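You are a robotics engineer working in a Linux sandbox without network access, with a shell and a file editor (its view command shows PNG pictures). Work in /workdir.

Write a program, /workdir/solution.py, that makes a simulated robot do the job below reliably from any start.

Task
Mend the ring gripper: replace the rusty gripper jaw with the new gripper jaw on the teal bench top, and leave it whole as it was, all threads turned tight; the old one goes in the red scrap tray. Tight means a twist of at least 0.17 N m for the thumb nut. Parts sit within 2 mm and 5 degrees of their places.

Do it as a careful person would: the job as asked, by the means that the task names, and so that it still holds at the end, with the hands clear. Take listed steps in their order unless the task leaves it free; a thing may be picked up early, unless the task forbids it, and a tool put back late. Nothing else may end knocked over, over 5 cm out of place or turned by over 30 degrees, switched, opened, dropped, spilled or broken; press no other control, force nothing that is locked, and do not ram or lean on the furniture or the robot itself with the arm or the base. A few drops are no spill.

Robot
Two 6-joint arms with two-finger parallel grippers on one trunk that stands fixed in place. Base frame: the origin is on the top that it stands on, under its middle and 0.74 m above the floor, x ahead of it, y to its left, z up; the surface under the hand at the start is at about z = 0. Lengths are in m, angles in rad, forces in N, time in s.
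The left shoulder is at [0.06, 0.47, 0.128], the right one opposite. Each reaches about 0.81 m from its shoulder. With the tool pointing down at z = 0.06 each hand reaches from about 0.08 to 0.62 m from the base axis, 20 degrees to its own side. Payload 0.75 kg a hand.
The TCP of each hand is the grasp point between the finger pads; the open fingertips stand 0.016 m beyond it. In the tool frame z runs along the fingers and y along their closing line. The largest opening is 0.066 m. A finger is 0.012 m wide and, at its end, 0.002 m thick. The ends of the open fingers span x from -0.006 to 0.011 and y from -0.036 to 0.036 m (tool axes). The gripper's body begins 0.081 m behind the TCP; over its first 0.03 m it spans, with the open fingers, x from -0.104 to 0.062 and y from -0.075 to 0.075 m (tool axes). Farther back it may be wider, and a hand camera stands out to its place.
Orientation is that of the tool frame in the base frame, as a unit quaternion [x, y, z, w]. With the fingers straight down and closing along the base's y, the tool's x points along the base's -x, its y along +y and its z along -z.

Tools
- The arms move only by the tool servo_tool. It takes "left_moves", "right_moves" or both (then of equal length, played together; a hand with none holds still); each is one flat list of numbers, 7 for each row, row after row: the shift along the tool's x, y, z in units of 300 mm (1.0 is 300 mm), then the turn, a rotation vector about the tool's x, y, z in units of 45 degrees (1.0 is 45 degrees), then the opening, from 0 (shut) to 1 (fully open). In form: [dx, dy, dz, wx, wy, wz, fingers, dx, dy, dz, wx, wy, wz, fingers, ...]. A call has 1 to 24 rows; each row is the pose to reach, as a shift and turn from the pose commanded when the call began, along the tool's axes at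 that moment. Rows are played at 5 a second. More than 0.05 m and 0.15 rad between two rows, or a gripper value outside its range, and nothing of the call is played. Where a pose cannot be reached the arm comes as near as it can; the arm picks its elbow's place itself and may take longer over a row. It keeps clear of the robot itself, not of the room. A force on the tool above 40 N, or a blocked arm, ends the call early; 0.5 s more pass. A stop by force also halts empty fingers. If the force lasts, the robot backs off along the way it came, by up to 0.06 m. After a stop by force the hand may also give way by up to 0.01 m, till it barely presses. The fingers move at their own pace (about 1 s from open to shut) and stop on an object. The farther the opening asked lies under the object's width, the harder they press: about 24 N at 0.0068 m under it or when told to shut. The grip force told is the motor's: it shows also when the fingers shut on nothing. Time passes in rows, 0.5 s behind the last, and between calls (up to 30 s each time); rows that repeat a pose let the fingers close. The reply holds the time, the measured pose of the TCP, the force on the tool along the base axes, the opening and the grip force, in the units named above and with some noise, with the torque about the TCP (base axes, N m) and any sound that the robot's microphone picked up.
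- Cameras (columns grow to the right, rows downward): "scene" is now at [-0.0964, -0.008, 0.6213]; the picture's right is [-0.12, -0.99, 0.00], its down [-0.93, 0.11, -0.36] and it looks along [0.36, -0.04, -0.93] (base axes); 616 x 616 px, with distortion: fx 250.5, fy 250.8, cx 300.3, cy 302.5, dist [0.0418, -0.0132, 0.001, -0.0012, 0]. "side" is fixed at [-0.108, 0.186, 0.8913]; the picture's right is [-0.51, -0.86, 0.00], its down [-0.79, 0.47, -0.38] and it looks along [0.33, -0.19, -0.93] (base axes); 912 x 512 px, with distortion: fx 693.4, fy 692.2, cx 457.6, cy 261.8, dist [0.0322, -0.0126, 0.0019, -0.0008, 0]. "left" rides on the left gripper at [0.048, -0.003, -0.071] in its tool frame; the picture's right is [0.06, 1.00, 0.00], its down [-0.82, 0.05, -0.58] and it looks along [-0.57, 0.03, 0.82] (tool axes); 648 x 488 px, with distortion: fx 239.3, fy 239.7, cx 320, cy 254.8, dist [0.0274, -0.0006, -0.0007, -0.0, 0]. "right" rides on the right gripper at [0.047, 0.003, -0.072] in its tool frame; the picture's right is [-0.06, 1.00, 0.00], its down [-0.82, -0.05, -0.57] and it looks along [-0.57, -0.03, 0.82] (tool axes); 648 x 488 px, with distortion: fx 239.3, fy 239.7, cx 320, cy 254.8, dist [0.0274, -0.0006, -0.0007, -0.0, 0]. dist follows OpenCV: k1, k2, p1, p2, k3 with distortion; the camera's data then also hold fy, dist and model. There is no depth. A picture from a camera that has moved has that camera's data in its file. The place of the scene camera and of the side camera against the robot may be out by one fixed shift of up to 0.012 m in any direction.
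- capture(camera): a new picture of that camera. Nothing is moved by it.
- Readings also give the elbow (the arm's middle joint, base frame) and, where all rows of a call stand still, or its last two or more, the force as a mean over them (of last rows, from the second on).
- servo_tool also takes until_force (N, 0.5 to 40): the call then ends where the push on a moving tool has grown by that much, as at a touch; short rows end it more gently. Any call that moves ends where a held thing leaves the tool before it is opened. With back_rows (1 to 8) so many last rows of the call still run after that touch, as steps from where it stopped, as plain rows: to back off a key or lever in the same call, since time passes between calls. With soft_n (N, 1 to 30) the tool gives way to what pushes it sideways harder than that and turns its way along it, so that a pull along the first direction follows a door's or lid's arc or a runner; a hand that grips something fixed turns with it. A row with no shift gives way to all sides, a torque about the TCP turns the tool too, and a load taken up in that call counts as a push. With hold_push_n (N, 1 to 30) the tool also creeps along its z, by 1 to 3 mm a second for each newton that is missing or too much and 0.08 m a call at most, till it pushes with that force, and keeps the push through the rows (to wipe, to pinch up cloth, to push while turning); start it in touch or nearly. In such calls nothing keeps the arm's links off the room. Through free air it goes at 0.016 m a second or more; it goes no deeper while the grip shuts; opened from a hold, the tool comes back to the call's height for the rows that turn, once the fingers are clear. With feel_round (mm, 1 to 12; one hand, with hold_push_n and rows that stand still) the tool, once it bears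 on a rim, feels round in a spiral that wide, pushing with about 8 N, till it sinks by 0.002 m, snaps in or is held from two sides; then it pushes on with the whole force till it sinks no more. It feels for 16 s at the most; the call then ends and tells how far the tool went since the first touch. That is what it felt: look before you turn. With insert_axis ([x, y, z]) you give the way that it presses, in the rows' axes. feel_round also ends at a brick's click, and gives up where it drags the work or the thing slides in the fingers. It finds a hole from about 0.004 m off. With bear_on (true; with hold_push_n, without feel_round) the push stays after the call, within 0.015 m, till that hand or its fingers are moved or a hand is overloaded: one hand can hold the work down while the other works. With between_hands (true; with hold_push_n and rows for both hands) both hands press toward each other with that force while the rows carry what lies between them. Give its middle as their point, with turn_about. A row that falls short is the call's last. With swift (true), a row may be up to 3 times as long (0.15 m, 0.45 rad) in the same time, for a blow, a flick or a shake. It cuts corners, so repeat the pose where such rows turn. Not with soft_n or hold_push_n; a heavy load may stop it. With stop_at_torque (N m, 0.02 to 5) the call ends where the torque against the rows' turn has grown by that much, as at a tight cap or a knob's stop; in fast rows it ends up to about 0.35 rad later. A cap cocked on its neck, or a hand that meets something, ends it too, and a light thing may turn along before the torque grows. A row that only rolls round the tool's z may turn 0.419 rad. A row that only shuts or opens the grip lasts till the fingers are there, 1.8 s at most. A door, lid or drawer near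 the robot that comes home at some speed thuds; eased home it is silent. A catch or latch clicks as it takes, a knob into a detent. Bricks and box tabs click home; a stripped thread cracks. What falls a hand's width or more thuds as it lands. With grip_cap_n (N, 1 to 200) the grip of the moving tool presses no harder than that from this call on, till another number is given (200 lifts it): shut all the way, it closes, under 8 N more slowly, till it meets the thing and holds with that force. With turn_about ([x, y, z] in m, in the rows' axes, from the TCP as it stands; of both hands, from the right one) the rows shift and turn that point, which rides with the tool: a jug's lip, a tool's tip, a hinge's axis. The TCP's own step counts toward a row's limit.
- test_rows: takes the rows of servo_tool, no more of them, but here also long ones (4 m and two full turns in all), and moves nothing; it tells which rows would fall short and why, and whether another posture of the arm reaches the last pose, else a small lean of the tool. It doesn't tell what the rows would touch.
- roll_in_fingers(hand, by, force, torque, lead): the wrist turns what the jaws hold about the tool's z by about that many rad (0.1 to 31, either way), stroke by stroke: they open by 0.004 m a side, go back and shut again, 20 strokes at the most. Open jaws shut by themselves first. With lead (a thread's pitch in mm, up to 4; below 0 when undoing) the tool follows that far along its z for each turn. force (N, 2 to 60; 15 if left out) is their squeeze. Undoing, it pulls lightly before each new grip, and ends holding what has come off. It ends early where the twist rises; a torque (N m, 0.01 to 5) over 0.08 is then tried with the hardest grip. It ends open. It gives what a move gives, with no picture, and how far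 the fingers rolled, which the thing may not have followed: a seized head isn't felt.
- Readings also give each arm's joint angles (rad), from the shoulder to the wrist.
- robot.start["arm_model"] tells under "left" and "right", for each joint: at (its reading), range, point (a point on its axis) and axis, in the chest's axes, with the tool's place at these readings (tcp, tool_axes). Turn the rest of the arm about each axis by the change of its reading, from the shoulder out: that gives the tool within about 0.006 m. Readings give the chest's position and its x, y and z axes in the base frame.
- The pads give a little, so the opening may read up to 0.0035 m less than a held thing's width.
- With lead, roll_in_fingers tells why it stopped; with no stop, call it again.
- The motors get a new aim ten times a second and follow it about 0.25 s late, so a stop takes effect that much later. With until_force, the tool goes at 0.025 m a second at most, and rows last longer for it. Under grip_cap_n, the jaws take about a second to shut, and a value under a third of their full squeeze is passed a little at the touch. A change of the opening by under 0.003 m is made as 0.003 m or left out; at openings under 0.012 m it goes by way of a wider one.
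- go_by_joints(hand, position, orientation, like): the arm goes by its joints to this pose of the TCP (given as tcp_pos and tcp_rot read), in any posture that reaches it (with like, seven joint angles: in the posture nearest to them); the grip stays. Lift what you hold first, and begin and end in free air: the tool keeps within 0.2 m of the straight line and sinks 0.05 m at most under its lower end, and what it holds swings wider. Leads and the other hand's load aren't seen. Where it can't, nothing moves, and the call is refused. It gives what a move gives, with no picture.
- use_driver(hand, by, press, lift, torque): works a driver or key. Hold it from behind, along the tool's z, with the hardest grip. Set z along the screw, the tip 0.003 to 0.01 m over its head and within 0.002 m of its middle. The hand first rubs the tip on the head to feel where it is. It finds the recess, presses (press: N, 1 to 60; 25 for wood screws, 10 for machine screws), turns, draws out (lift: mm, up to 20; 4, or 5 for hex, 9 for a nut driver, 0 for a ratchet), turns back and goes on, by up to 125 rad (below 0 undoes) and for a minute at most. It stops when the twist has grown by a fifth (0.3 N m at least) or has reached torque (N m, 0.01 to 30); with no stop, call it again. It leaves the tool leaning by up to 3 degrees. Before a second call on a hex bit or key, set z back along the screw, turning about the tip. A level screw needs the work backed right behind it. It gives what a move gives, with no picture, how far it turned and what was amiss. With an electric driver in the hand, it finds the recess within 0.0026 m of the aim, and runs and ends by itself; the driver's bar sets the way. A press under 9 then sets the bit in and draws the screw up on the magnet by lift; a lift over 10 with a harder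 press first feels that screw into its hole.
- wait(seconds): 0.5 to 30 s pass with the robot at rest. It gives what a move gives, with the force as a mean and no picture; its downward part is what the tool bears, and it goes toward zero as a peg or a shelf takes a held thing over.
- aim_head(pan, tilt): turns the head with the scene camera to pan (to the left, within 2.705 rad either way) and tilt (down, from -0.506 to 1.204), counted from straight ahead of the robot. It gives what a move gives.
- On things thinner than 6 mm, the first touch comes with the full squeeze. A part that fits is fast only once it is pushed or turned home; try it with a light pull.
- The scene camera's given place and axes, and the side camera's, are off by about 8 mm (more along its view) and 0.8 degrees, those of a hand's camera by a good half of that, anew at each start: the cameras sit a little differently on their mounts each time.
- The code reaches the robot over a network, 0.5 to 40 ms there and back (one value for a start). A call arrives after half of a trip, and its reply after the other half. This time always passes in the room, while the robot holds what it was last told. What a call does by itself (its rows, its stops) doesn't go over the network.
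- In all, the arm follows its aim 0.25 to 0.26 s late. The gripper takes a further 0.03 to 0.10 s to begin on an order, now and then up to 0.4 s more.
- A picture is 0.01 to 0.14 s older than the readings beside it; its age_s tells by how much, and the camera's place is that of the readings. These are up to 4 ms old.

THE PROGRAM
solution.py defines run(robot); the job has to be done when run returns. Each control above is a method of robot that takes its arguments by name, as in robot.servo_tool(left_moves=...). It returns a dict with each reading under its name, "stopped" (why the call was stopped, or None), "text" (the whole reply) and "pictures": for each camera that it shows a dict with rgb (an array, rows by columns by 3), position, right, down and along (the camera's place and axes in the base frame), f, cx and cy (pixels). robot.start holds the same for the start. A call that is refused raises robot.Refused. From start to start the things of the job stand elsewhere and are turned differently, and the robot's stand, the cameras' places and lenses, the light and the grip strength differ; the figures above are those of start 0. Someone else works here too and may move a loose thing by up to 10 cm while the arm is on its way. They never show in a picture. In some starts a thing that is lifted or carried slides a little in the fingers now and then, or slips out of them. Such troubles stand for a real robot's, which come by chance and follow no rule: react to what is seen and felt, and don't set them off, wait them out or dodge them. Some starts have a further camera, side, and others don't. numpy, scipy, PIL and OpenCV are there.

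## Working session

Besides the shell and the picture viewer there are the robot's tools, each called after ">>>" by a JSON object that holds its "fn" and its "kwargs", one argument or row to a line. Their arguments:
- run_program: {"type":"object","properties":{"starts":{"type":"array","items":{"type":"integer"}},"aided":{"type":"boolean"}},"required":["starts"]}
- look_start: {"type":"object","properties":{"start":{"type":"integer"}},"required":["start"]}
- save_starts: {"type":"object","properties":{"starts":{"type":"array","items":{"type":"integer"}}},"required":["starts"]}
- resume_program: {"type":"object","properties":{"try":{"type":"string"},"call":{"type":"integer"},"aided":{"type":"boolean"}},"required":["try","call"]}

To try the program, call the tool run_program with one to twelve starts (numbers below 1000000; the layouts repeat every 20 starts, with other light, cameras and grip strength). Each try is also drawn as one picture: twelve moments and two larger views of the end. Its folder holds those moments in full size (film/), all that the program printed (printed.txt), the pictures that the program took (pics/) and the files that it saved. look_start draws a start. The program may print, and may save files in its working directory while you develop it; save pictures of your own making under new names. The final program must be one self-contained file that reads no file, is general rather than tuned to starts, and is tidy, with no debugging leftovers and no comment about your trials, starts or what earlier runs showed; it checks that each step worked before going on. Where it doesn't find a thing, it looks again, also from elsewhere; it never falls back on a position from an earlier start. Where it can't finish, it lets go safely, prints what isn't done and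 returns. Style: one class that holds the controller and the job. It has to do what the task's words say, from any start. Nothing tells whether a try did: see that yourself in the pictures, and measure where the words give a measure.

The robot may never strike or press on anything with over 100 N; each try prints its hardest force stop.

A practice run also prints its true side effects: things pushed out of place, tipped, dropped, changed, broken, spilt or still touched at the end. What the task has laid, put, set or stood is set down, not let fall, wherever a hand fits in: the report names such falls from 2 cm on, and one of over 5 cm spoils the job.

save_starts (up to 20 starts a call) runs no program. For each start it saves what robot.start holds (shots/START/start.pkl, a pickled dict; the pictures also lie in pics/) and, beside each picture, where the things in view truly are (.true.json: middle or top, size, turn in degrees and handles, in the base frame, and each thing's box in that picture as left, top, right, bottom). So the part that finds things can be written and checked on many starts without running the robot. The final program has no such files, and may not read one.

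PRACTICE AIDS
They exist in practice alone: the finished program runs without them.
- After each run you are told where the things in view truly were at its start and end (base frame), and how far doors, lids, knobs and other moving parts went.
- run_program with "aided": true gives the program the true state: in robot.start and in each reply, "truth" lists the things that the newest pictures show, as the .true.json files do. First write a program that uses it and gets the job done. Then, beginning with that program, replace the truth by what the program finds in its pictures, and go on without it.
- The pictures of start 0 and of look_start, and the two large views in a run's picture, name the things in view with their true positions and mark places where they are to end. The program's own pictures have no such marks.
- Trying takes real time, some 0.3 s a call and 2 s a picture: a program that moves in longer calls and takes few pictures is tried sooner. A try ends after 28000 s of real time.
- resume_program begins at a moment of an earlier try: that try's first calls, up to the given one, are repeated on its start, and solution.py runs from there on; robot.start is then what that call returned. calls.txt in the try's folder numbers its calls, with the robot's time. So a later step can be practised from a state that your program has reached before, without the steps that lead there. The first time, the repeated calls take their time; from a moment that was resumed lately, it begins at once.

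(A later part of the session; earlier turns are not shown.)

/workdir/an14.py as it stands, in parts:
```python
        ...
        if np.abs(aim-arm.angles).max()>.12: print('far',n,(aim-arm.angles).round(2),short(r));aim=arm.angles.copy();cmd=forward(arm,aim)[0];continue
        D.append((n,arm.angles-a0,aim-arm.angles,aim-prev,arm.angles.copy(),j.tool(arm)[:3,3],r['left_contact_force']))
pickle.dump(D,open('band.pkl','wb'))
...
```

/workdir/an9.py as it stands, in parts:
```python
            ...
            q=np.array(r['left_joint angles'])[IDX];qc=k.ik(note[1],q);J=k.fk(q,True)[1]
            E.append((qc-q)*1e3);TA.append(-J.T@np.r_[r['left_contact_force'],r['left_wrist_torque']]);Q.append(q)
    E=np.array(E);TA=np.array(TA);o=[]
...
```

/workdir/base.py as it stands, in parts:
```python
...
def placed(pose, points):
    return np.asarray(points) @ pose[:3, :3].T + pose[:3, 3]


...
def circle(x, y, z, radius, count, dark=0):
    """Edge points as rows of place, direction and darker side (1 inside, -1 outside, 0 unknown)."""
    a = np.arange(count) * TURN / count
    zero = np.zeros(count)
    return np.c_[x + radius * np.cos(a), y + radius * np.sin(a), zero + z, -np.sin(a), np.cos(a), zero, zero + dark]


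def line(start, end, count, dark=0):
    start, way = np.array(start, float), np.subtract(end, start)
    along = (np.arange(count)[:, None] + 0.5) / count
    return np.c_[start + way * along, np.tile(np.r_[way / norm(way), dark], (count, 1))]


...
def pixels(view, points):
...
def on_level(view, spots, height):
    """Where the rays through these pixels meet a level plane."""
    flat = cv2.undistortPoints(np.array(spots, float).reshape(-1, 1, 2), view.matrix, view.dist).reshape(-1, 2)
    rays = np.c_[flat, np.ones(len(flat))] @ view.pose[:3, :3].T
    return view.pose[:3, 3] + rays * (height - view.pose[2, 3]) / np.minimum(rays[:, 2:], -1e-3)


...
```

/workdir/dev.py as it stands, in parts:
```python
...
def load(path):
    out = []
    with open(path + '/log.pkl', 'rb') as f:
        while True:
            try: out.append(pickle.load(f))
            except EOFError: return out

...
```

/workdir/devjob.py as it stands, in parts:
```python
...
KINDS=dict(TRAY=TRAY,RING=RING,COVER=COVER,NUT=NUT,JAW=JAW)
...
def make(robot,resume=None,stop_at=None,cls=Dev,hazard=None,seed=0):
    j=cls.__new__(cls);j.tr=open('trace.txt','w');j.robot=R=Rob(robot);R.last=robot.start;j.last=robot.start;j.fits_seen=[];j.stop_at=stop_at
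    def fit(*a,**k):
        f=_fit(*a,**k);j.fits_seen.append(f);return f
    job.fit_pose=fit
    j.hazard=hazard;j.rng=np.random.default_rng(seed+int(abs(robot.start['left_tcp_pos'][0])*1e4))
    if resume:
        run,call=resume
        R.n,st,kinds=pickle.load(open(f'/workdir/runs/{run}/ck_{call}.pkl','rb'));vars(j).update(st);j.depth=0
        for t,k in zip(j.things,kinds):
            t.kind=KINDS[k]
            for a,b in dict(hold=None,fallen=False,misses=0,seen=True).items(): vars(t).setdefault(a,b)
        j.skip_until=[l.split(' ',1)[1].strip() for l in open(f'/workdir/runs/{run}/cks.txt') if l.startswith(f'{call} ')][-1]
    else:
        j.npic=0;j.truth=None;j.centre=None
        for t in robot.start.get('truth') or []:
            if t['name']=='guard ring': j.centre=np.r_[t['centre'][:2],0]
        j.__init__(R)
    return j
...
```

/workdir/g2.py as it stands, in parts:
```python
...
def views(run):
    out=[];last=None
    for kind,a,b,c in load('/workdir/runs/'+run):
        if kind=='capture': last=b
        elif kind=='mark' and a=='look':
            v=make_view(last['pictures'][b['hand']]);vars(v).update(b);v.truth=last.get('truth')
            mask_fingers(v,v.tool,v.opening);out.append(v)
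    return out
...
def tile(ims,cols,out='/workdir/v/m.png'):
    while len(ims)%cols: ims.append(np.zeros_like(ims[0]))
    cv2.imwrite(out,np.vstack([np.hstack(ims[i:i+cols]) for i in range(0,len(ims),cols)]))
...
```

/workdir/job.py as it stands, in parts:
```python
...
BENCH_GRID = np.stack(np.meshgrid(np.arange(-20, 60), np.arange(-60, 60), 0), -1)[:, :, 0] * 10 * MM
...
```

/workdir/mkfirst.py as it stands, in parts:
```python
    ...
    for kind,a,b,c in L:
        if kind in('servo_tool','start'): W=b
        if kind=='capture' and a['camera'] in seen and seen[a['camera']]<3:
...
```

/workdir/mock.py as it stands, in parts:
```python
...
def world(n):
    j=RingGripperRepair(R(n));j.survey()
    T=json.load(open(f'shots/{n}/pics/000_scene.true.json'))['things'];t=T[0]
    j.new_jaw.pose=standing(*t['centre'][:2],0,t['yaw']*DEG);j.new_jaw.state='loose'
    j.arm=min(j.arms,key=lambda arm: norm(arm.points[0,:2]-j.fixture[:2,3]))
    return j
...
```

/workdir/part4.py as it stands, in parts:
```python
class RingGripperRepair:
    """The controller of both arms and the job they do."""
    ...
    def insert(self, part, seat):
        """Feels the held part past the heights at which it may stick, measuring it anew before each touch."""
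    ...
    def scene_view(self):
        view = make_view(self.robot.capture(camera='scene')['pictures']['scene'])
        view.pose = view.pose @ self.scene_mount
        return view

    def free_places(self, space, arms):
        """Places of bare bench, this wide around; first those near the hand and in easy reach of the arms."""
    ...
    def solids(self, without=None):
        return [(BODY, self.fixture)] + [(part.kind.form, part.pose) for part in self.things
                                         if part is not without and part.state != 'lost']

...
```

View /workdir/v/m.png

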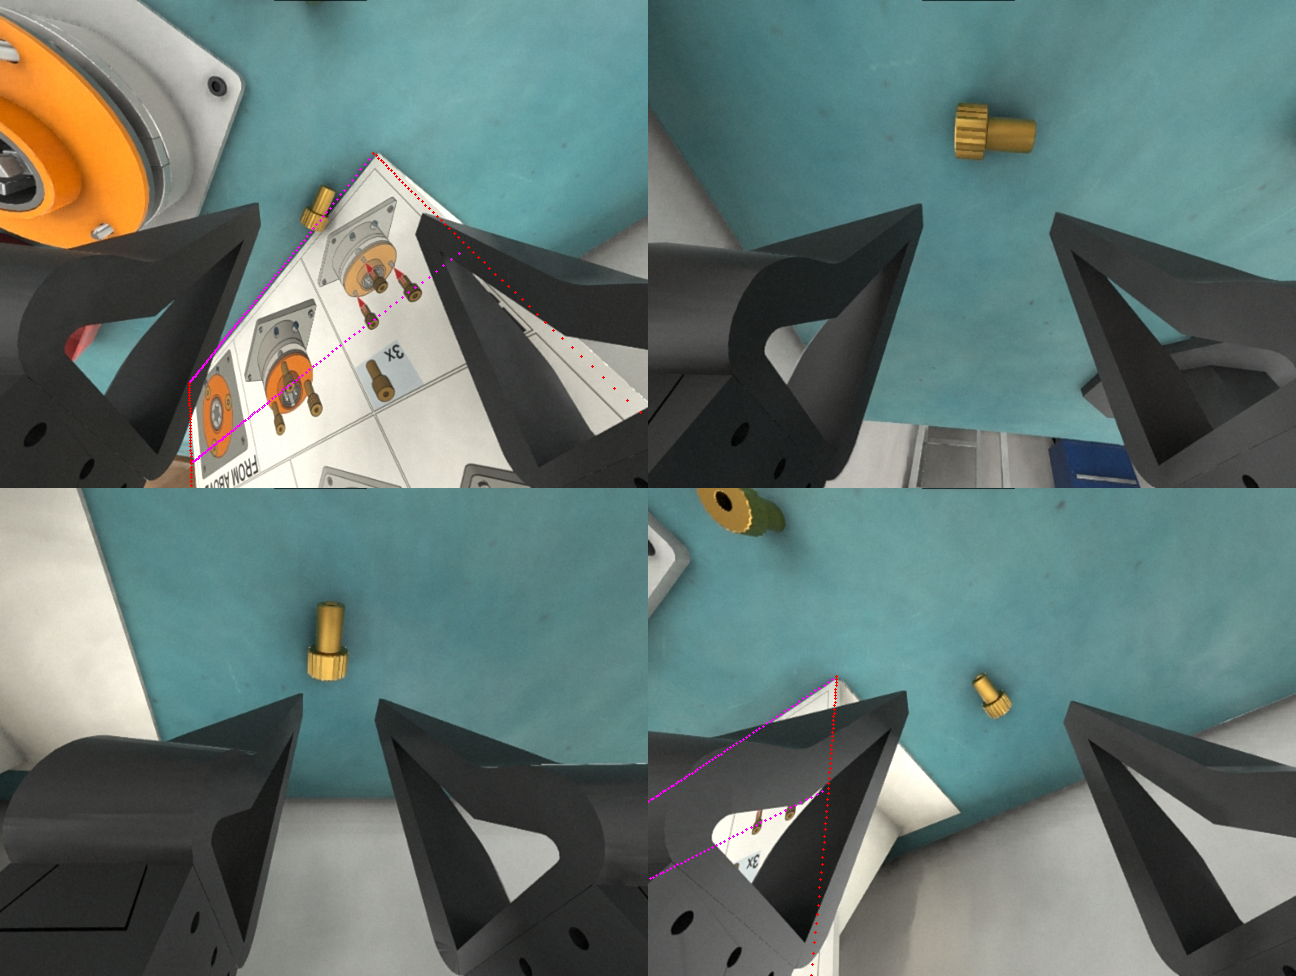

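```bash
cd /workdir && python - <<'EOF'
from g2 import *
L=load('/workdir/runs/024_start8')
for kind,a,b,c in L:
    if kind=='servo_tool' and b.get('stopped') and 'limit' in b['stopped']:
        print(b['left_tcp_pos'],b['left_tcp_rot'],b['left_contact_force'],b['left_wrist_torque'],b['left_elbow']);print(b['text'][:400].replace('\n',' | '))
V=views('024_start8')
v=V[93];print(on_level(v,[(200,312),(330,311),(450,313)],0))
v=V[95];print(on_level(v,[(320,335),(600,212)],0))
EOF
python - <<'EOF'
import sys;sys.path.insert(0,'/workdir')
from mock import *
from g2 import tile
ims=[]
for n in range(20):
    j=world(n);v=j.scene_view()
    xs,ys=np.arange(.8,-.3,-.004),np.arange(.7,-.7,-.004)
    G=np.stack(np.broadcast_arrays(xs[:,None],ys[None],0.),-1)
    im=cv2.remap(np.ascontiguousarray(v.rgb[...,::-1]),pixels(v,G).astype(np.float32),None,cv2.INTER_LINEAR)
    for x in (.4,.5,.6): cv2.line(im,(0,int((.8-x)/.004)),(12,int((.8-x)/.004)),(0,0,255),1)
    cv2.putText(im,str(n),(15,20),0,.6,(0,0,255),2);ims.append(im)
tile(ims,5)
EOF
```

```text
[0.3519, 0.2639, 0.1247] [-0.32, 0.914, 0.129, -0.215] [4.6, -5.1, 4.7] [0.2, -0.52, 0.15] [0.1989, 0.3889, 0.388]
time_s: 817.2 | left_tcp_pos: [0.3519, 0.2639, 0.1247] | left_tcp_rot: [-0.32, 0.914, 0.129, -0.215] | left_contact_force: [4.6, -5.1, 4.7] | left_wrist_torque: [0.2, -0.52, 0.15] | left_width: 0.0309 | left_gripper_force: 0.0 | left_joint angles: [0.529, 0.36, 0.0, 1.511, 0.159, 1.752, 1.192] | left_elbow: [0.1989, 0.3889, 0.388] | right_tcp_pos: [0.2365, -0.4479, 0.2865] | right_tcp_rot: [0.006, 1.0, 0.022, -0.01] | 
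[0.3482, 0.2659, 0.1308] [-0.306, 0.912, 0.135, -0.237] [5.6, -5.1, 4.4] [0.16, -0.12, 0.06] [0.2021, 0.3889, 0.387]
time_s: 818.5 | left_tcp_pos: [0.3482, 0.2659, 0.1308] | left_tcp_rot: [-0.306, 0.912, 0.135, -0.237] | left_contact_force: [5.6, -5.1, 4.4] | left_wrist_torque: [0.16, -0.12, 0.06] | left_width: 0.0309 | left_gripper_force: 0.0 | left_joint angles: [0.522, 0.368, 0.0, 1.492, 0.173, 1.806, 1.162] | left_elbow: [0.2021, 0.3889, 0.387] | right_tcp_pos: [0.2365, -0.4479, 0.2865] | right_tcp_rot: [0.006, 1.0, 0.022, -0.0
[0.3476, 0.262, 0.1356] [-0.323, 0.899, 0.151, -0.254] [1.2, -5.5, 6.1] [0.33, -0.84, 0.19] [0.2081, 0.385, 0.3818]
time_s: 819.7 | left_tcp_pos: [0.3476, 0.262, 0.1356] | left_tcp_rot: [-0.323, 0.899, 0.151, -0.254] | left_contact_force: [1.2, -5.5, 6.1] | left_wrist_torque: [0.33, -0.84, 0.19] | left_width: 0.0309 | left_gripper_force: 0.1 | left_joint angles: [0.524, 0.396, 0.0, 1.449, 0.194, 1.866, 1.215] | left_elbow: [0.2081, 0.385, 0.3818] | right_tcp_pos: [0.2365, -0.4479, 0.2865] | right_tcp_rot: [0.006, 1.0, 0.022, -0.01
[0.3468, 0.2617, 0.1328] [-0.323, 0.896, 0.161, -0.259] [9.1, -6.1, 2.4] [0.14, 0.06, 0.05] [0.2112, 0.3821, 0.3791]
time_s: 820.8 | left_tcp_pos: [0.3468, 0.2617, 0.1328] | left_tcp_rot: [-0.323, 0.896, 0.161, -0.259] | left_contact_force: [9.1, -6.1, 2.4] | left_wrist_torque: [0.14, 0.06, 0.05] | left_width: 0.0309 | left_gripper_force: 0.0 | left_joint angles: [0.525, 0.412, 0.0, 1.442, 0.192, 1.878, 1.22] | left_elbow: [0.2112, 0.3821, 0.3791] | right_tcp_pos: [0.2365, -0.4479, 0.2865] | right_tcp_rot: [0.006, 1.0, 0.022, -0.01
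[0.3393, 0.2597, 0.1273] [0.028, 0.96, 0.016, -0.279] [7.7, -6.5, 3.3] [0.05, -0.12, 0.04] [0.198, 0.391, 0.389]
time_s: 847.1 | left_tcp_pos: [0.3393, 0.2597, 0.1273] | left_tcp_rot: [0.028, 0.96, 0.016, -0.279] | left_contact_force: [7.7, -6.5, 3.3] | left_wrist_torque: [0.05, -0.12, 0.04] | left_width: 0.0311 | left_gripper_force: 0.0 | left_joint angles: [0.517, 0.351, 0.0, 1.536, 0.23, 1.775, 0.443] | left_elbow: [0.198, 0.391, 0.389] | right_tcp_pos: [0.2365, -0.4479, 0.2865] | right_tcp_rot: [0.006, 1.0, 0.022, -0.01] | ri
[0.3371, 0.2547, 0.1342] [0.012, 0.951, 0.018, -0.31] [5.0, -3.9, 4.6] [0.06, -0.33, 0.12] [0.205, 0.3882, 0.3838]
time_s: 848.2 | left_tcp_pos: [0.3371, 0.2547, 0.1342] | left_tcp_rot: [0.012, 0.951, 0.018, -0.31] | left_contact_force: [5.0, -3.9, 4.6] | left_wrist_torque: [0.06, -0.33, 0.12] | left_width: 0.0311 | left_gripper_force: 0.2 | left_joint angles: [0.517, 0.382, 0.0, 1.489, 0.267, 1.845, 0.485] | left_elbow: [0.205, 0.3882, 0.3838] | right_tcp_pos: [0.2365, -0.4479, 0.2865] | right_tcp_rot: [0.006, 1.0, 0.022, -0.01]
[0.3367, 0.2877, 0.1409] [0.118, 0.935, -0.012, -0.335] [-0.2, 0.9, -0.2] [0.14, 0.25, -0.15] [0.2052, 0.3999, 0.3881]
time_s: 850.1 | left_tcp_pos: [0.3367, 0.2877, 0.1409] | left_tcp_rot: [0.118, 0.935, -0.012, -0.335] | left_contact_force: [-0.2, 0.9, -0.2] | left_wrist_torque: [0.14, 0.25, -0.15] | left_width: 0.0311 | left_gripper_force: 0.0 | left_joint angles: [0.449, 0.358, 0.0, 1.525, 0.237, 1.901, 0.199] | left_elbow: [0.2052, 0.3999, 0.3881] | right_tcp_pos: [0.2365, -0.4479, 0.2865] | right_tcp_rot: [0.006, 1.0, 0.022, -0
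[0.3364, 0.2886, 0.1459] [0.117, 0.929, -0.005, -0.352] [3.1, -2.2, 6.6] [-0.02, -0.69, 0.17] [0.2091, 0.398, 0.3859]
time_s: 851.1 | left_tcp_pos: [0.3364, 0.2886, 0.1459] | left_tcp_rot: [0.117, 0.929, -0.005, -0.352] | left_contact_force: [3.1, -2.2, 6.6] | left_wrist_torque: [-0.02, -0.69, 0.17] | left_width: 0.0311 | left_gripper_force: 0.1 | left_joint angles: [0.449, 0.374, 0.0, 1.499, 0.237, 1.95, 0.206] | left_elbow: [0.2091, 0.398, 0.3859] | right_tcp_pos: [0.2365, -0.4479, 0.2865] | right_tcp_rot: [0.006, 1.0, 0.022, -0.0
[[0.49 0.18 0.  ]
 [0.49 0.3  0.  ]
 [0.49 0.43 0.  ]]
[[0.48 0.16 0.  ]
 [0.47 0.45 0.  ]]
```

View /workdir/v/m.png

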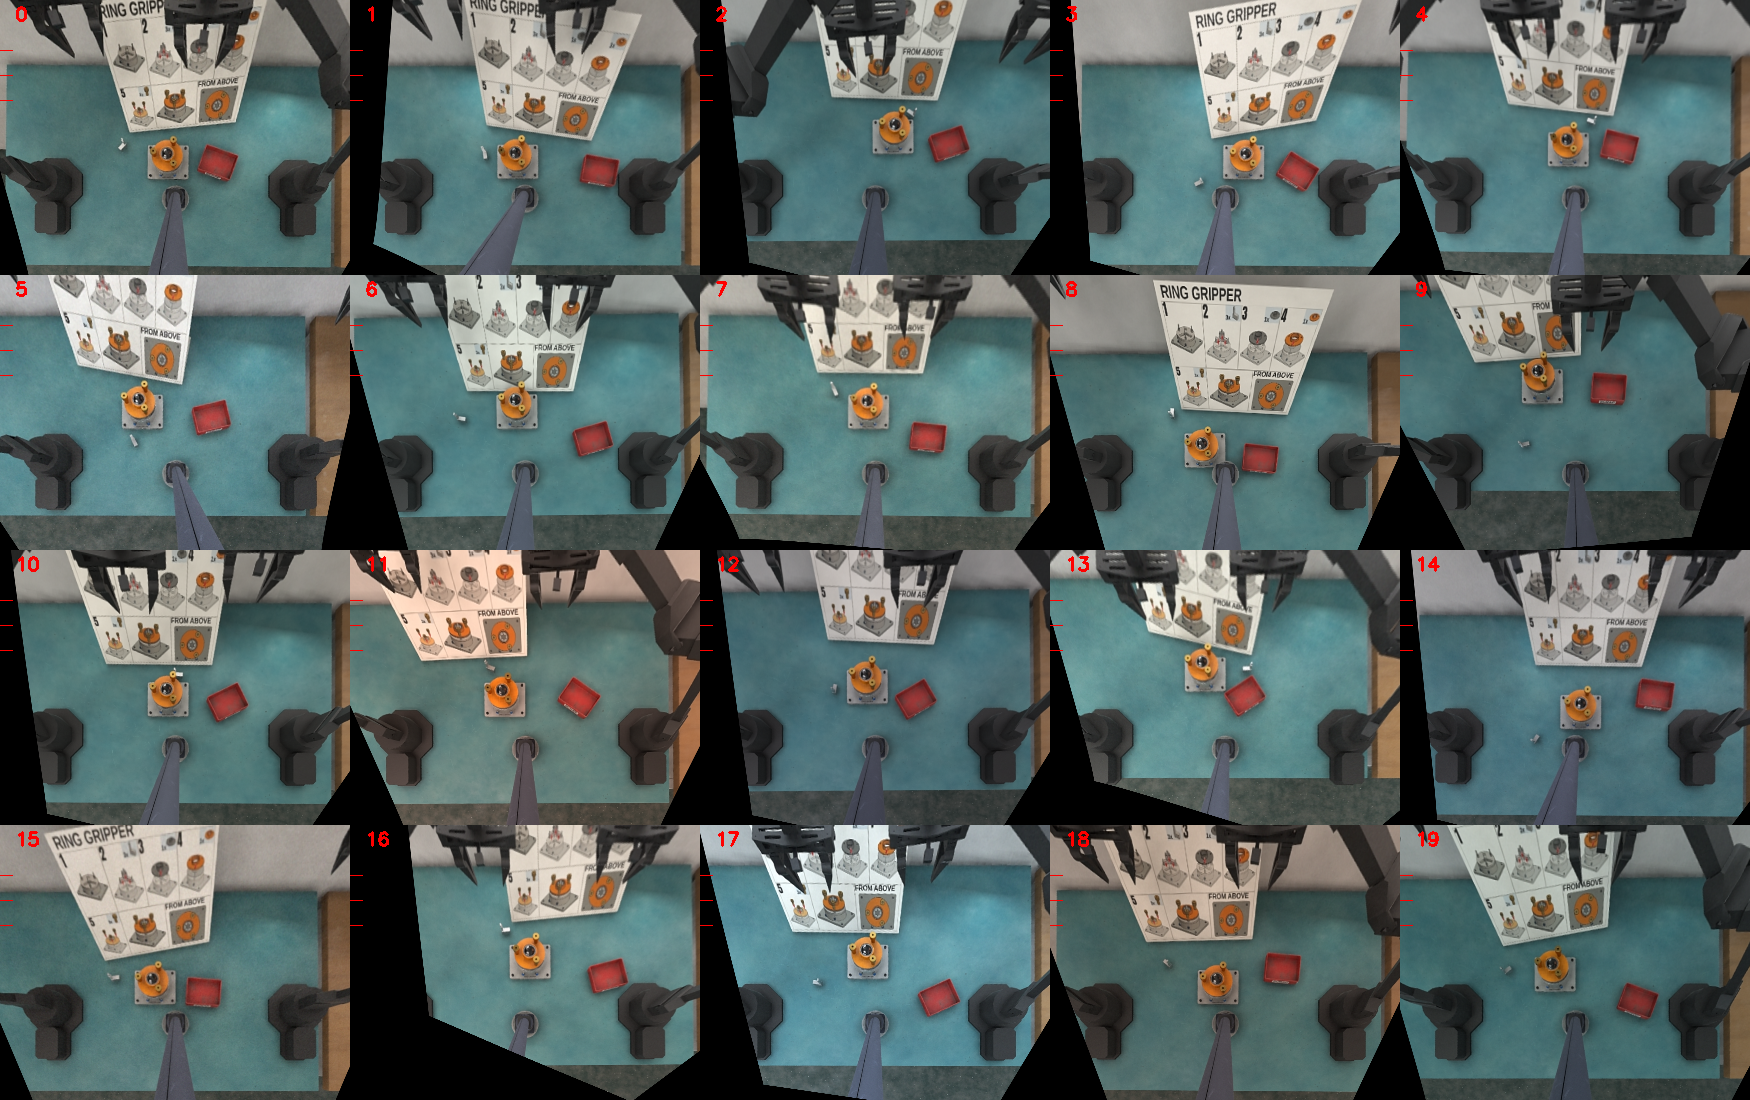

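```bash
cd /workdir && cat runs/024_start15/printed.txt | cut -c1-150 | uniq -c | head -20; grep -n "finds no way" runs/024_start15/trace.txt | head -2; n=$(grep -n "finds no way" runs/024_start15/trace.txt | head -1 | cut -d: -f1); sed -n "$((n-75)),$((n+8))p" runs/024_start15/trace.txt | grep -v " dip \|> land\|< True\|> follow\|> line_up" | sed 's/  */ /g' | cut -c1-190
```

```text
      2 Trying to fit the new jaw: the new jaw does not sit in its place
      1 Trying to fit the new jaw: the new jaw has slid in the fingers
      7 Trying to fit the new jaw: the left hand finds no way to [0.5 0.5 0.1]
      1 Not done: fit the new jaw; fit the jaw cover; fit the guard ring; screw on the thumb nut 1; screw on the thumb nut 2; screw on the thumb nut 3; check 
428: 548  674.4     TROUBLE Trouble('the left hand finds no way to [0.5 0.5 0.1]')
433: 548  674.4     TROUBLE Trouble('the left hand finds no way to [0.5 0.5 0.1]')
 472 614.6 accept new jaw True 0.77/133 [-0.1 0. 0.3 0.8 0.5 0.7] at [ 0.2 -25.9 42.2 0.7 0.4 -90.2] true-est [-0.1 0.2 -0.2] yaw -90.0 tilt 0/1
 472 614.6 grip rank 0 lean 0 left [ 1.4 0.3 1.7 -0. 1.1 2.8]
 475 618.7 look#60 loc=True 0.77/194 corr [ 0.2 0.3 -0.5 0. 0.1 -0. ]
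 load 0.75/102x4 held [ 6. 0.1 24.8] tilt [-1.1 0.2] to seat [ 0.6 -0.1 22.5 -1.1 -0.6 0.5] true-est [-0.4 -0.8 1.5] yaw -90.0 tilt 1/1
 475 618.7 > insert new jaw [149.7 54.7 42. ]
 475 618.7 > travel [150. 60.2 106.9]
 477 619.5 look#61 loc=True 0.78/190 corr [-0.2 0.3 0.2 -0. -0.1 0.1]
 load 0.83/109x4 held [ 5.9 0.1 25.1] tilt [-1.3 0.2] to seat [-0.8 0.6 39.9 -0.4 -0.2 -0.7] true-est [-0.2 -1.2 2.1] yaw -91.0 tilt 1/0
 481 623.1 look#62 loc=True 0.71/193 corr [-0. -0.3 0.3 -0. 0.1 -0.1]
 load 0.70/97x14 held [ 6. 0.1 25.4] tilt [-2.1 0.4] to seat [ 0.1 -0.8 10.3 -1.2 -0.2 0.6] true-est [ 0. -1.2 1.7] yaw -90.0 tilt 1/1
 484 625.7 < False
 485 625.7 look#63 loc=True 0.71/190 corr [-0.2 -0.2 -0.2 -0. 0. 0. ]
 load 0.76/97x14 held [ 5.6 -0.1 25. ] tilt [-0.8 0.5] to seat [ 0. 1.1 4.2 1. -0.1 0.9] true-est [-0. -1.1 1.8] yaw -90.0 tilt 2/1
 485 625.7 > set_down [149.7 54.7 42. ]
 490 629.4 look#64 loc=True 0.73/206 corr [-0. 0.3 -0.2 0. 0.1 -0. ]
 load 0.82/100x14 held [10.3 -0.2 26.6] tilt [-13.5 0.6] to seat [ 0.1 -4. -2.7 -12.3 0.6 0.4] true-est [-0.4 -1.6 3.3] yaw -91.0 tilt 1/12
 490 629.4 > leave new jaw
 494 633.4 look#65 loc=True 0.73/348 corr [ 0.1 0. 0.1 -0.1 -0.1 0.1]
 494 633.4 accept new jaw True 0.76/104 [-0. 1.9 -1.9 4.5 -0.9 0.4] at [ 0. -27.8 37.4 -5.7 -6.5 -89.2] true-est [ 0.2 -1.5 4.9] yaw -91.0 tilt 0/8
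 494 633.4 TROUBLE Trouble('the new jaw does not sit in its place')
 494 633.4 > fit new jaw
 494 633.4 > bring new jaw .
 494 633.4 > fetch new jaw .
 495 634.8 > travel [149.4 62.1 110.3]
 499 637.3 look#66 loc=True 0.75/346 corr [-0.2 -0.2 0.1 0.1 0. -0.1]
 499 637.3 accept new jaw True 0.76/100 [ 0. 1.6 2.9 6.2 0. -1.4] at [ 0.1 -26.2 40.3 -0.9 -1.6 -90.7] true-est [ 0.1 -0.4 1.8] yaw -91.0 tilt 0/2
 504 641.4 look#67 loc=True 0.68/281 corr [ 0.2 0. -0.2 -0. 0. 0. ]
 504 641.4 accept new jaw True 0.85/145 [ 0.1 0.9 2.7 4.2 0.1 -0.5] at [ 0.2 -25.3 42.9 2.2 1.8 -91.2] true-est [-0.1 0.4 -0.9] yaw -91.0 tilt 0/3
 505 642.5 grip rank 0 lean 2 left [ 1.4 0.3 1.7 -0. 1.2 2.8]
 508 646.4 look#68 loc=True 0.75/189 corr [ 0.1 -0.1 0.3 0.1 -0. -0. ]
 load 0.82/115x4 held [ 6.5 0. 26.3] tilt [-3.2 0.4] to seat [-0.3 -0. 23.3 -0.7 -0. -1.4] true-est [ 0.3 -0.7 1.7] yaw -91.0 tilt 0/1
 508 646.4 > insert new jaw [149.7 54.7 42. ]
 508 646.4 > travel [149.9 59.7 108.6]
 510 647.2 look#69 loc=True 0.80/197 corr [-0.2 0.5 -0.5 -0.1 -0.1 0. ]
 load 0.82/114x4 held [ 6.5 0.1 26.4] tilt [-3.5 0.4] to seat [-0.4 0.2 39. -0.6 -0. 0.4] true-est [ 0.3 -1. 2. ] yaw -89.0 tilt 1/1
 514 650.9 look#70 loc=True 0.69/188 corr [ 0.1 -0.5 0.1 -0.1 0.1 0. ]
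 load 0.73/103x4 held [ 6.8 -0.2 26.6] tilt [-4.3 1. ] to seat [ 0.9 -0.4 10.7 -1. -0.7 -0.5] true-est [ 0.3 -1.5 2.3] yaw -90.0 tilt 1/1
 519 653.9 look#71 loc=True 0.70/197 corr [-0.1 -0.1 0. 0.2 -0.1 -0. ]
 load 0.72/102x4 held [ 6.9 -0.1 25.9] tilt [-4.4 1. ] to seat [-0.5 1.5 9.5 -0.7 -0.4 -0.1] true-est [ 0.6 -1.3 1.5] yaw -89.0 tilt 2/1
 523 656.1 look#72 loc=True 0.70/192 corr [-0.1 0. 0.1 -0.1 0.1 -0. ]
 load 0.76/108x4 held [ 7. -0.3 25.6] tilt [-4.5 1.2] to seat [ 0.1 -0.6 11. -1.5 -0.7 0.5] true-est [ 0.2 -0.5 1.1] yaw -89.0 tilt 1/2
 533 662.9 look#73 loc=True 0.72/200 corr [ 0.5 0.3 -0.3 -0. 0. 0. ]
 load 0.70/95x14 held [ 7.2 -0.3 25.1] tilt [-4.5 1.2] to seat [ 0.6 0.7 8.4 -1. -0.7 -0. ] true-est [-0.4 -0.6 0.6] yaw -89.0 tilt 1/1
 538 666.3 look#74 loc=True 0.71/197 corr [-0.5 -0.2 0.4 0.1 0. -0. ]
 load 0.75/104x4 held [ 7.1 -0.4 25.3] tilt [-4.5 1.2] to seat [ 0.1 -0.7 11. -1.4 -0.7 0.2] true-est [ 0.1 -0.4 1. ] yaw -89.0 tilt 1/2
 543 669.4 look#75 loc=True 0.68/195 corr [ 0.2 0.1 0.1 -0. -0. 0.1]
 load 0.74/108x14 held [10.4 -0.3 28.5] tilt [-16.6 1.1] to seat [ 0.3 -1.9 6.3 -13.2 -0.7 -0.2] true-est [-0. -3. 4.4] yaw -90.0 tilt 1/13
 547 673.0 TROUBLE Trouble('the new jaw has slid in the fingers')
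 547 673.0 > fit new jaw
 547 673.0 > bring new jaw .
 547 673.0 > put_aside new jaw .
 547 673.0 > travel [479. 481.4 80.3]
 548 674.4 TROUBLE Trouble('the left hand finds no way to [0.5 0.5 0.1]')
 548 674.4 > fit new jaw
 548 674.4 > bring new jaw .
 548 674.4 > put_aside new jaw .
 548 674.4 > travel [479. 481.4 80.3]
 548 674.4 TROUBLE Trouble('the left hand finds no way to [0.5 0.5 0.1]')
 548 674.4 > fit new jaw
 548 674.4 > bring new jaw .
 548 674.4 > put_aside new jaw .
```

```bash
cd /workdir && cat mkbench.py hb.py hb3.py sb.py
```

```text
"""collect sequences of looks with a held part, and of loose parts, with truth"""
from g2 import *
import glob,pickle,sys,os
seqs=[]
for d in sorted(sum([glob.glob(f'runs/{r}_*') for r in sys.argv[1:]],[])):
    run=d[5:];L=load(d);T=L[0][2].get('truth')
    if not T: continue
    centre=[np.r_[t['centre'][:2],0] for t in T if t['name']=='guard ring'][0]
    last=None;cur=None
    for kind,a,b,c in L:
        if kind=='capture': last=b
        elif kind=='mark' and a=='look':
            held=[t for t in b['things'] if t[1]=='held']
            item=dict(b,picture=last['pictures'][b['hand']],truth=last.get('truth'),centre=centre,run=run)
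            if held:
                if cur is None or cur[0]!=held[0][0]: cur=(held[0][0],[]);seqs.append(cur)
                cur[1].append(item)
            else: cur=None
for k,sel in dict(jaw='jaw',nut='nut',fl='ring|cover').items():
    import re
    s=[x for x in seqs if re.search(sel,x[0]) and not(k=='jaw' and 'cover' in x[0])]
    pickle.dump(s,open(f'/tmp/held_{k}.pkl','wb'));print(k,len(s),sum(len(x[1]) for x in s))
"""held-part benchmark: hb.py kind [-v]"""
import job,sys,pickle,time
from job import *
np.set_printoptions(suppress=True,precision=1,linewidth=200)
def kind_of(n): return COVER if 'cover' in n else RING if 'ring' in n else NUT if 'nut' in n else TRAY if 'tray' in n else JAW
def setup(it):
    j=RingGripperRepair.__new__(RingGripperRepair);j.fixture=it['fixture']
    j.things=[thing(n,kind_of(n),'',s) for n,st,p,s in it['things']]
    for t,(n,st,p,s) in zip(j.things,it['things']): t.state,t.pose=st,p
    j.tool=lambda:it['tool']
    v=make_view(it['picture']);v.pose=it['pose'];mask_fingers(v,it['tool'],it['opening'])
    return j,v
def err(it,part):
    names={NUT.form.edges.shape:['thumb nut']}
    n=part.name;names=['thumb nut'] if 'nut' in n else ['rusty gripper jaw'] if 'rusty' in n else ['gripper jaw'] if 'jaw' in n and 'cover' not in n else [n]
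    T=[t for t in it['truth'] if t['name'] in names]
    if not T: return None
    mid=centre_of(part.kind.form,part.pose)-it['fixture'][:3,3]
    t=min(T,key=lambda t:norm(np.array(t['centre'])-it['centre']-mid))
    return np.r_[(np.array(t['centre'])-it['centre']-mid)*1e3,t['tilt']-np.degrees(tilt_of(part.pose))]
def seq(a):
    name,items=a;out=[];held=None
    for it in items:
        j,v=setup(it);part=[t for t in j.things if t.state=='held'][0]
        if norm(part.pose[:2,3]-j.fixture[:2,3])>.15: far=True
        else: far=False
        if held is None: held=inv(it['tool'])@part.pose
        part.held=held;part.pose=it['tool']@held;j.arm=Record(load=part,opening=it['opening']);part.hold=part.kind.grips[0]
        fits=[];f0=job.fit_pose
        j.watch_load(v);held=part.held
        e=err(it,part)
        if e is None: continue
        f=fit_pose(v,[(part.kind.form,SAME)],part.pose,spread(.1*MM,.1*DEG),j.solids(part),(2,))
        out.append((it['run'],it['n'],name,e,far,f.share,f.count,held[:3,3]*1e3,np.degrees(held[:2,2])))
    return out
if __name__=='__main__':
    import multiprocessing as mp
    S=pickle.load(open(f'/tmp/held_{sys.argv[1]}.pkl','rb'));t=time.time()
    def one(i): return seq(S[i])
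    R=sum(mp.Pool(2).map(one,range(len(S))),[])
    E=np.array([r[3] for r in R]);far=np.array([r[4] for r in R])
    bad=(norm(E[:,:2],axis=1)>np.where(far,5,2))|(abs(E[:,2])>np.where(far,3.5,2))|(abs(E[:,3])>3)
    print(len(R),'bad',bad.sum(),'median',np.median(abs(E[~far]),0),'share',np.percentile([r[5] for r,b in zip(R,bad) if not b],[2,10,50]).round(2).tolist(),'count',np.median([r[6] for r in R]),f'{time.time()-t:.0f}s')
    J=np.array([np.r_[a[7]-b[7],a[8]-b[8]] for a,b,x,y in zip(R,R[1:],bad,bad[1:]) if a[0]==b[0] and a[2]==b[2] and b[1]==a[1]+1 and not x and not y and 'rusty' not in a[2]])
    print('step scatter 50/90%',np.percentile(abs(J),50,0).round(2).tolist(),np.percentile(abs(J),90,0).round(2).tolist())
    from collections import defaultdict
    D=defaultdict(list)
    for r,b in zip(R,bad):
        if b: D[r[0],r[2]].append(r)
    for k,rs in D.items():
        r=rs[0];print(k,[x[1] for x in rs],r[3],f'{r[5]:.2f}/{r[6]}',r[7],r[8])
"""perturbed priors"""
from hb import *
import hb,multiprocessing as mp
S=pickle.load(open(f'/tmp/held_{sys.argv[1]}.pkl','rb'))
S=[s for s in S if s[1][0]['run'].startswith('023') or s[0]!='rusty jaw']
def one(i):
    name,items=S[i];out=[];held=None;rng=np.random.default_rng(i)
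    for it in items[:6]:
        j,v=setup(it);part=[t for t in j.things if t.state=='held'][0]
        j.arm=Record(load=part,opening=it['opening']);part.hold=part.kind.grips[0]
        if held is None: held=inv(it['tool'])@part.pose
        part.held=held;part.pose=it['tool']@held;j.watch_load(v);held=part.held
        e=err(it,part)
        if e is None or norm(e[:3])>2.5 or abs(e[3])>2.5: break
        for dz,pitch in ((-2,0),(-3.5,0),(-5,0),(-8,0),(-14,0),(2,0),(4,0),(0,rng.choice([-6,6])),(rng.uniform(-8,4),rng.choice([-14,14]))):
            part.held=frame((0,0,dz*MM),(0,pitch*DEG,0))@held;part.pose=it['tool']@part.held
            j.watch_load(v);g=gap(held,part.held);out.append((dz if pitch==0 else 100+abs(pitch),norm(g[:3])<1.2*MM and norm(g[3:5])<1.5*DEG,it['run'],it['n'],name))
    return out
t=time.time();R=sum(mp.Pool(2).map(one,range(len(S))),[])
for k in sorted({r[0] for r in R}): print(k,round(np.mean([r[1] for r in R if r[0]==k]),2),end=' | ')
print(len(R),f'{(time.time()-t)/len(R)*2:.2f}s each')
"""seat test benchmark"""
from hb import *
from dev import load
import glob,multiprocessing as mp
from collections import defaultdict
def test(j,v,part,seat,sd):
    f=fit_pose(v,[(part.kind.form,SAME)],seat,spread(sd*MM,sd*DEG),j.solids(part),(3,2,2));g=gap(seat,f.pose)
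    return f.share,f.count,norm(g[:3])*1e3,np.degrees(norm(g[3:5 if part.kind is NUT else 6]))
def one(d):
    L=load(d);centre=[np.r_[t['centre'][:2],0] for t in L[0][2]['truth'] if t['name']=='guard ring'][0];out=[];prev={};M=[]
    for kind,a,b,c in L:
        if kind=='capture': last=b
        elif kind=='mark' and a=='look': M.append(dict(b,picture=last['pictures'][b['hand']],truth=last.get('truth'),centre=centre))
    for i,it in enumerate(M[:200]):
        if any(t[1]=='held' for t in it['things']): continue
        j,v=setup(it)
        for part in j.things:
            if part.seat is None or part.name in('jaw','rusty jaw') or part.state=='lost' or i<35: continue
            cover=[t for t in j.things if t.name=='jaw cover'][0];ring=[t for t in j.things if t.name=='guard ring'][0]
            if part.name=='new jaw' and cover.state=='home' or part is cover and ring.state=='home': continue
            seat=j.fixture@part.seat
            if norm(it['tool'][:2,3]-seat[:2,3])>.05 or it['tool'][2,3]<seat[2,3]+.05 or norm(part.pose[:2,3]-seat[:2,3])>.01: continue
            old=part.pose;part.pose=seat;e=err(it,part);part.pose=old
            if e is None: continue
            ok=norm(e[:3])<1.8 and e[3]<2;k='nut' if part.kind is NUT else part.name
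            if k=='new jaw': k+=' side' if abs(np.sin(heading(it['tool'])-yaw_of(seat)))>.7 else ' along'
            for sd in (.2,.5):
                out.append((k,sd,'good' if ok else 'real bad',test(j,v,part,seat,sd)))
                if ok:
                    for nm,s in (('z2.5',lifted(seat,-2.5*MM)),('z4',lifted(seat,-4*MM)),('t7',seat@frame(turn=(0,7*DEG,0)))): out.append((k,sd,nm,test(j,v,part,s,sd)))
    return out
R=sum(mp.Pool(2).map(one,[d for d in glob.glob('runs/02[34]_*') if d!='runs/024_start10']),[]);G=defaultdict(list)
for k,sd,c,t in R: G[k,sd,c].append(t)
for k in sorted(G):
    T=np.array(G[k]);q=(2,10,50) if k[2]=='good' else (50,90,98);r=(98,90,50) if k[2]=='good' else (50,10,2)
    print(k,len(T),'share',np.percentile(T[:,0],q).round(2).tolist(),'n',np.percentile(T[:,1],q[0]),'mm',np.percentile(T[:,2],r),'deg',np.percentile(T[:,3],r))
```

```bash
cd /workdir && cat runs/024_start15/cks.txt | tail -3; cat > ck.py <<'EOF'
"""load a checkpoint offline"""
from devjob import *
def loadck(run,call):
    j=RingGripperRepair.__new__(RingGripperRepair)
    n,st,kinds=pickle.load(open(f'/workdir/runs/{run}/ck_{call}.pkl','rb'));vars(j).update(st)
    for t,k in zip(j.things,kinds): t.kind=KINDS[k]
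    return j
def plan_map(j,extra=(),out='/workdir/v/m.png',s=900):
    im=np.full((int(.8*s),int(1.3*s),3),255,np.uint8)
    P=lambda p:(int((.65-p[1])*s),int((.62-p[0])*s))
    for p,b in zip(BENCH_GRID.reshape(-1,3),j.bare.ravel()):
        if b>0: cv2.circle(im,P(p),2,(200,200,120),-1)
    for form,pose in j.furniture+j.solids():
        c=placed(pose,form.corners);cv2.polylines(im,[cv2.convexHull(np.array([P(p) for p in c]))],True,(0,0,0),1)
    for pts,col in extra:
        for p in pts: cv2.circle(im,P(p),4,col,-1)
    cv2.imwrite(out,im)
EOF
python - <<'EOF'
import sys;sys.path.insert(0,'/workdir')
from ck import *
import glob
c=max(int(l.split()[0]) for l in open('/workdir/runs/024_start15/cks.txt'))
j=loadck('024_start15',c)
print([(t.name,t.state,(t.pose[:3,3]*1e3).round()) for t in j.things])
pl=j.free_places(.05,[j.arm]);print(len(pl),np.array(pl[:10])*1e3)
plan_map(j,[(pl,(0,200,0)),(pl[:10],(0,0,255))])
EOF
```

```text
335 put the rusty jaw in the tray
383 fit the new jaw
548 get the hands clear
[('thumb nut 1', 'loose', array([139., 219.,   1.])), ('thumb nut 2', 'loose', array([ 41., 179.,  -1.])), ('thumb nut 3', 'loose', array([ 80., 219.,   0.])), ('guard ring', 'loose', array([381., 440.,   2.])), ('jaw cover', 'loose', array([-36., 141.,  -1.])), ('jaw', 'home', array([172.,  93.,  42.])), ('jaw', 'home', array([128.,  93.,  42.])), ('rusty jaw', 'loose', array([ 126., -106.,    4.])), ('new jaw', 'held', array([149.,  53., 104.])), ('scrap tray', 'loose', array([ 128., -108.,   -4.]))]
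110 [[260. -40.   0.]
 [300. 360.   0.]
 [120. 280.   0.]
 [260. 340.   0.]
 [220. 320.   0.]
 [280. 360.   0.]
 [ 20. 240.   0.]
 [100. 280.   0.]
 [ 40. 260.   0.]
 [ 80. 280.   0.]]
```

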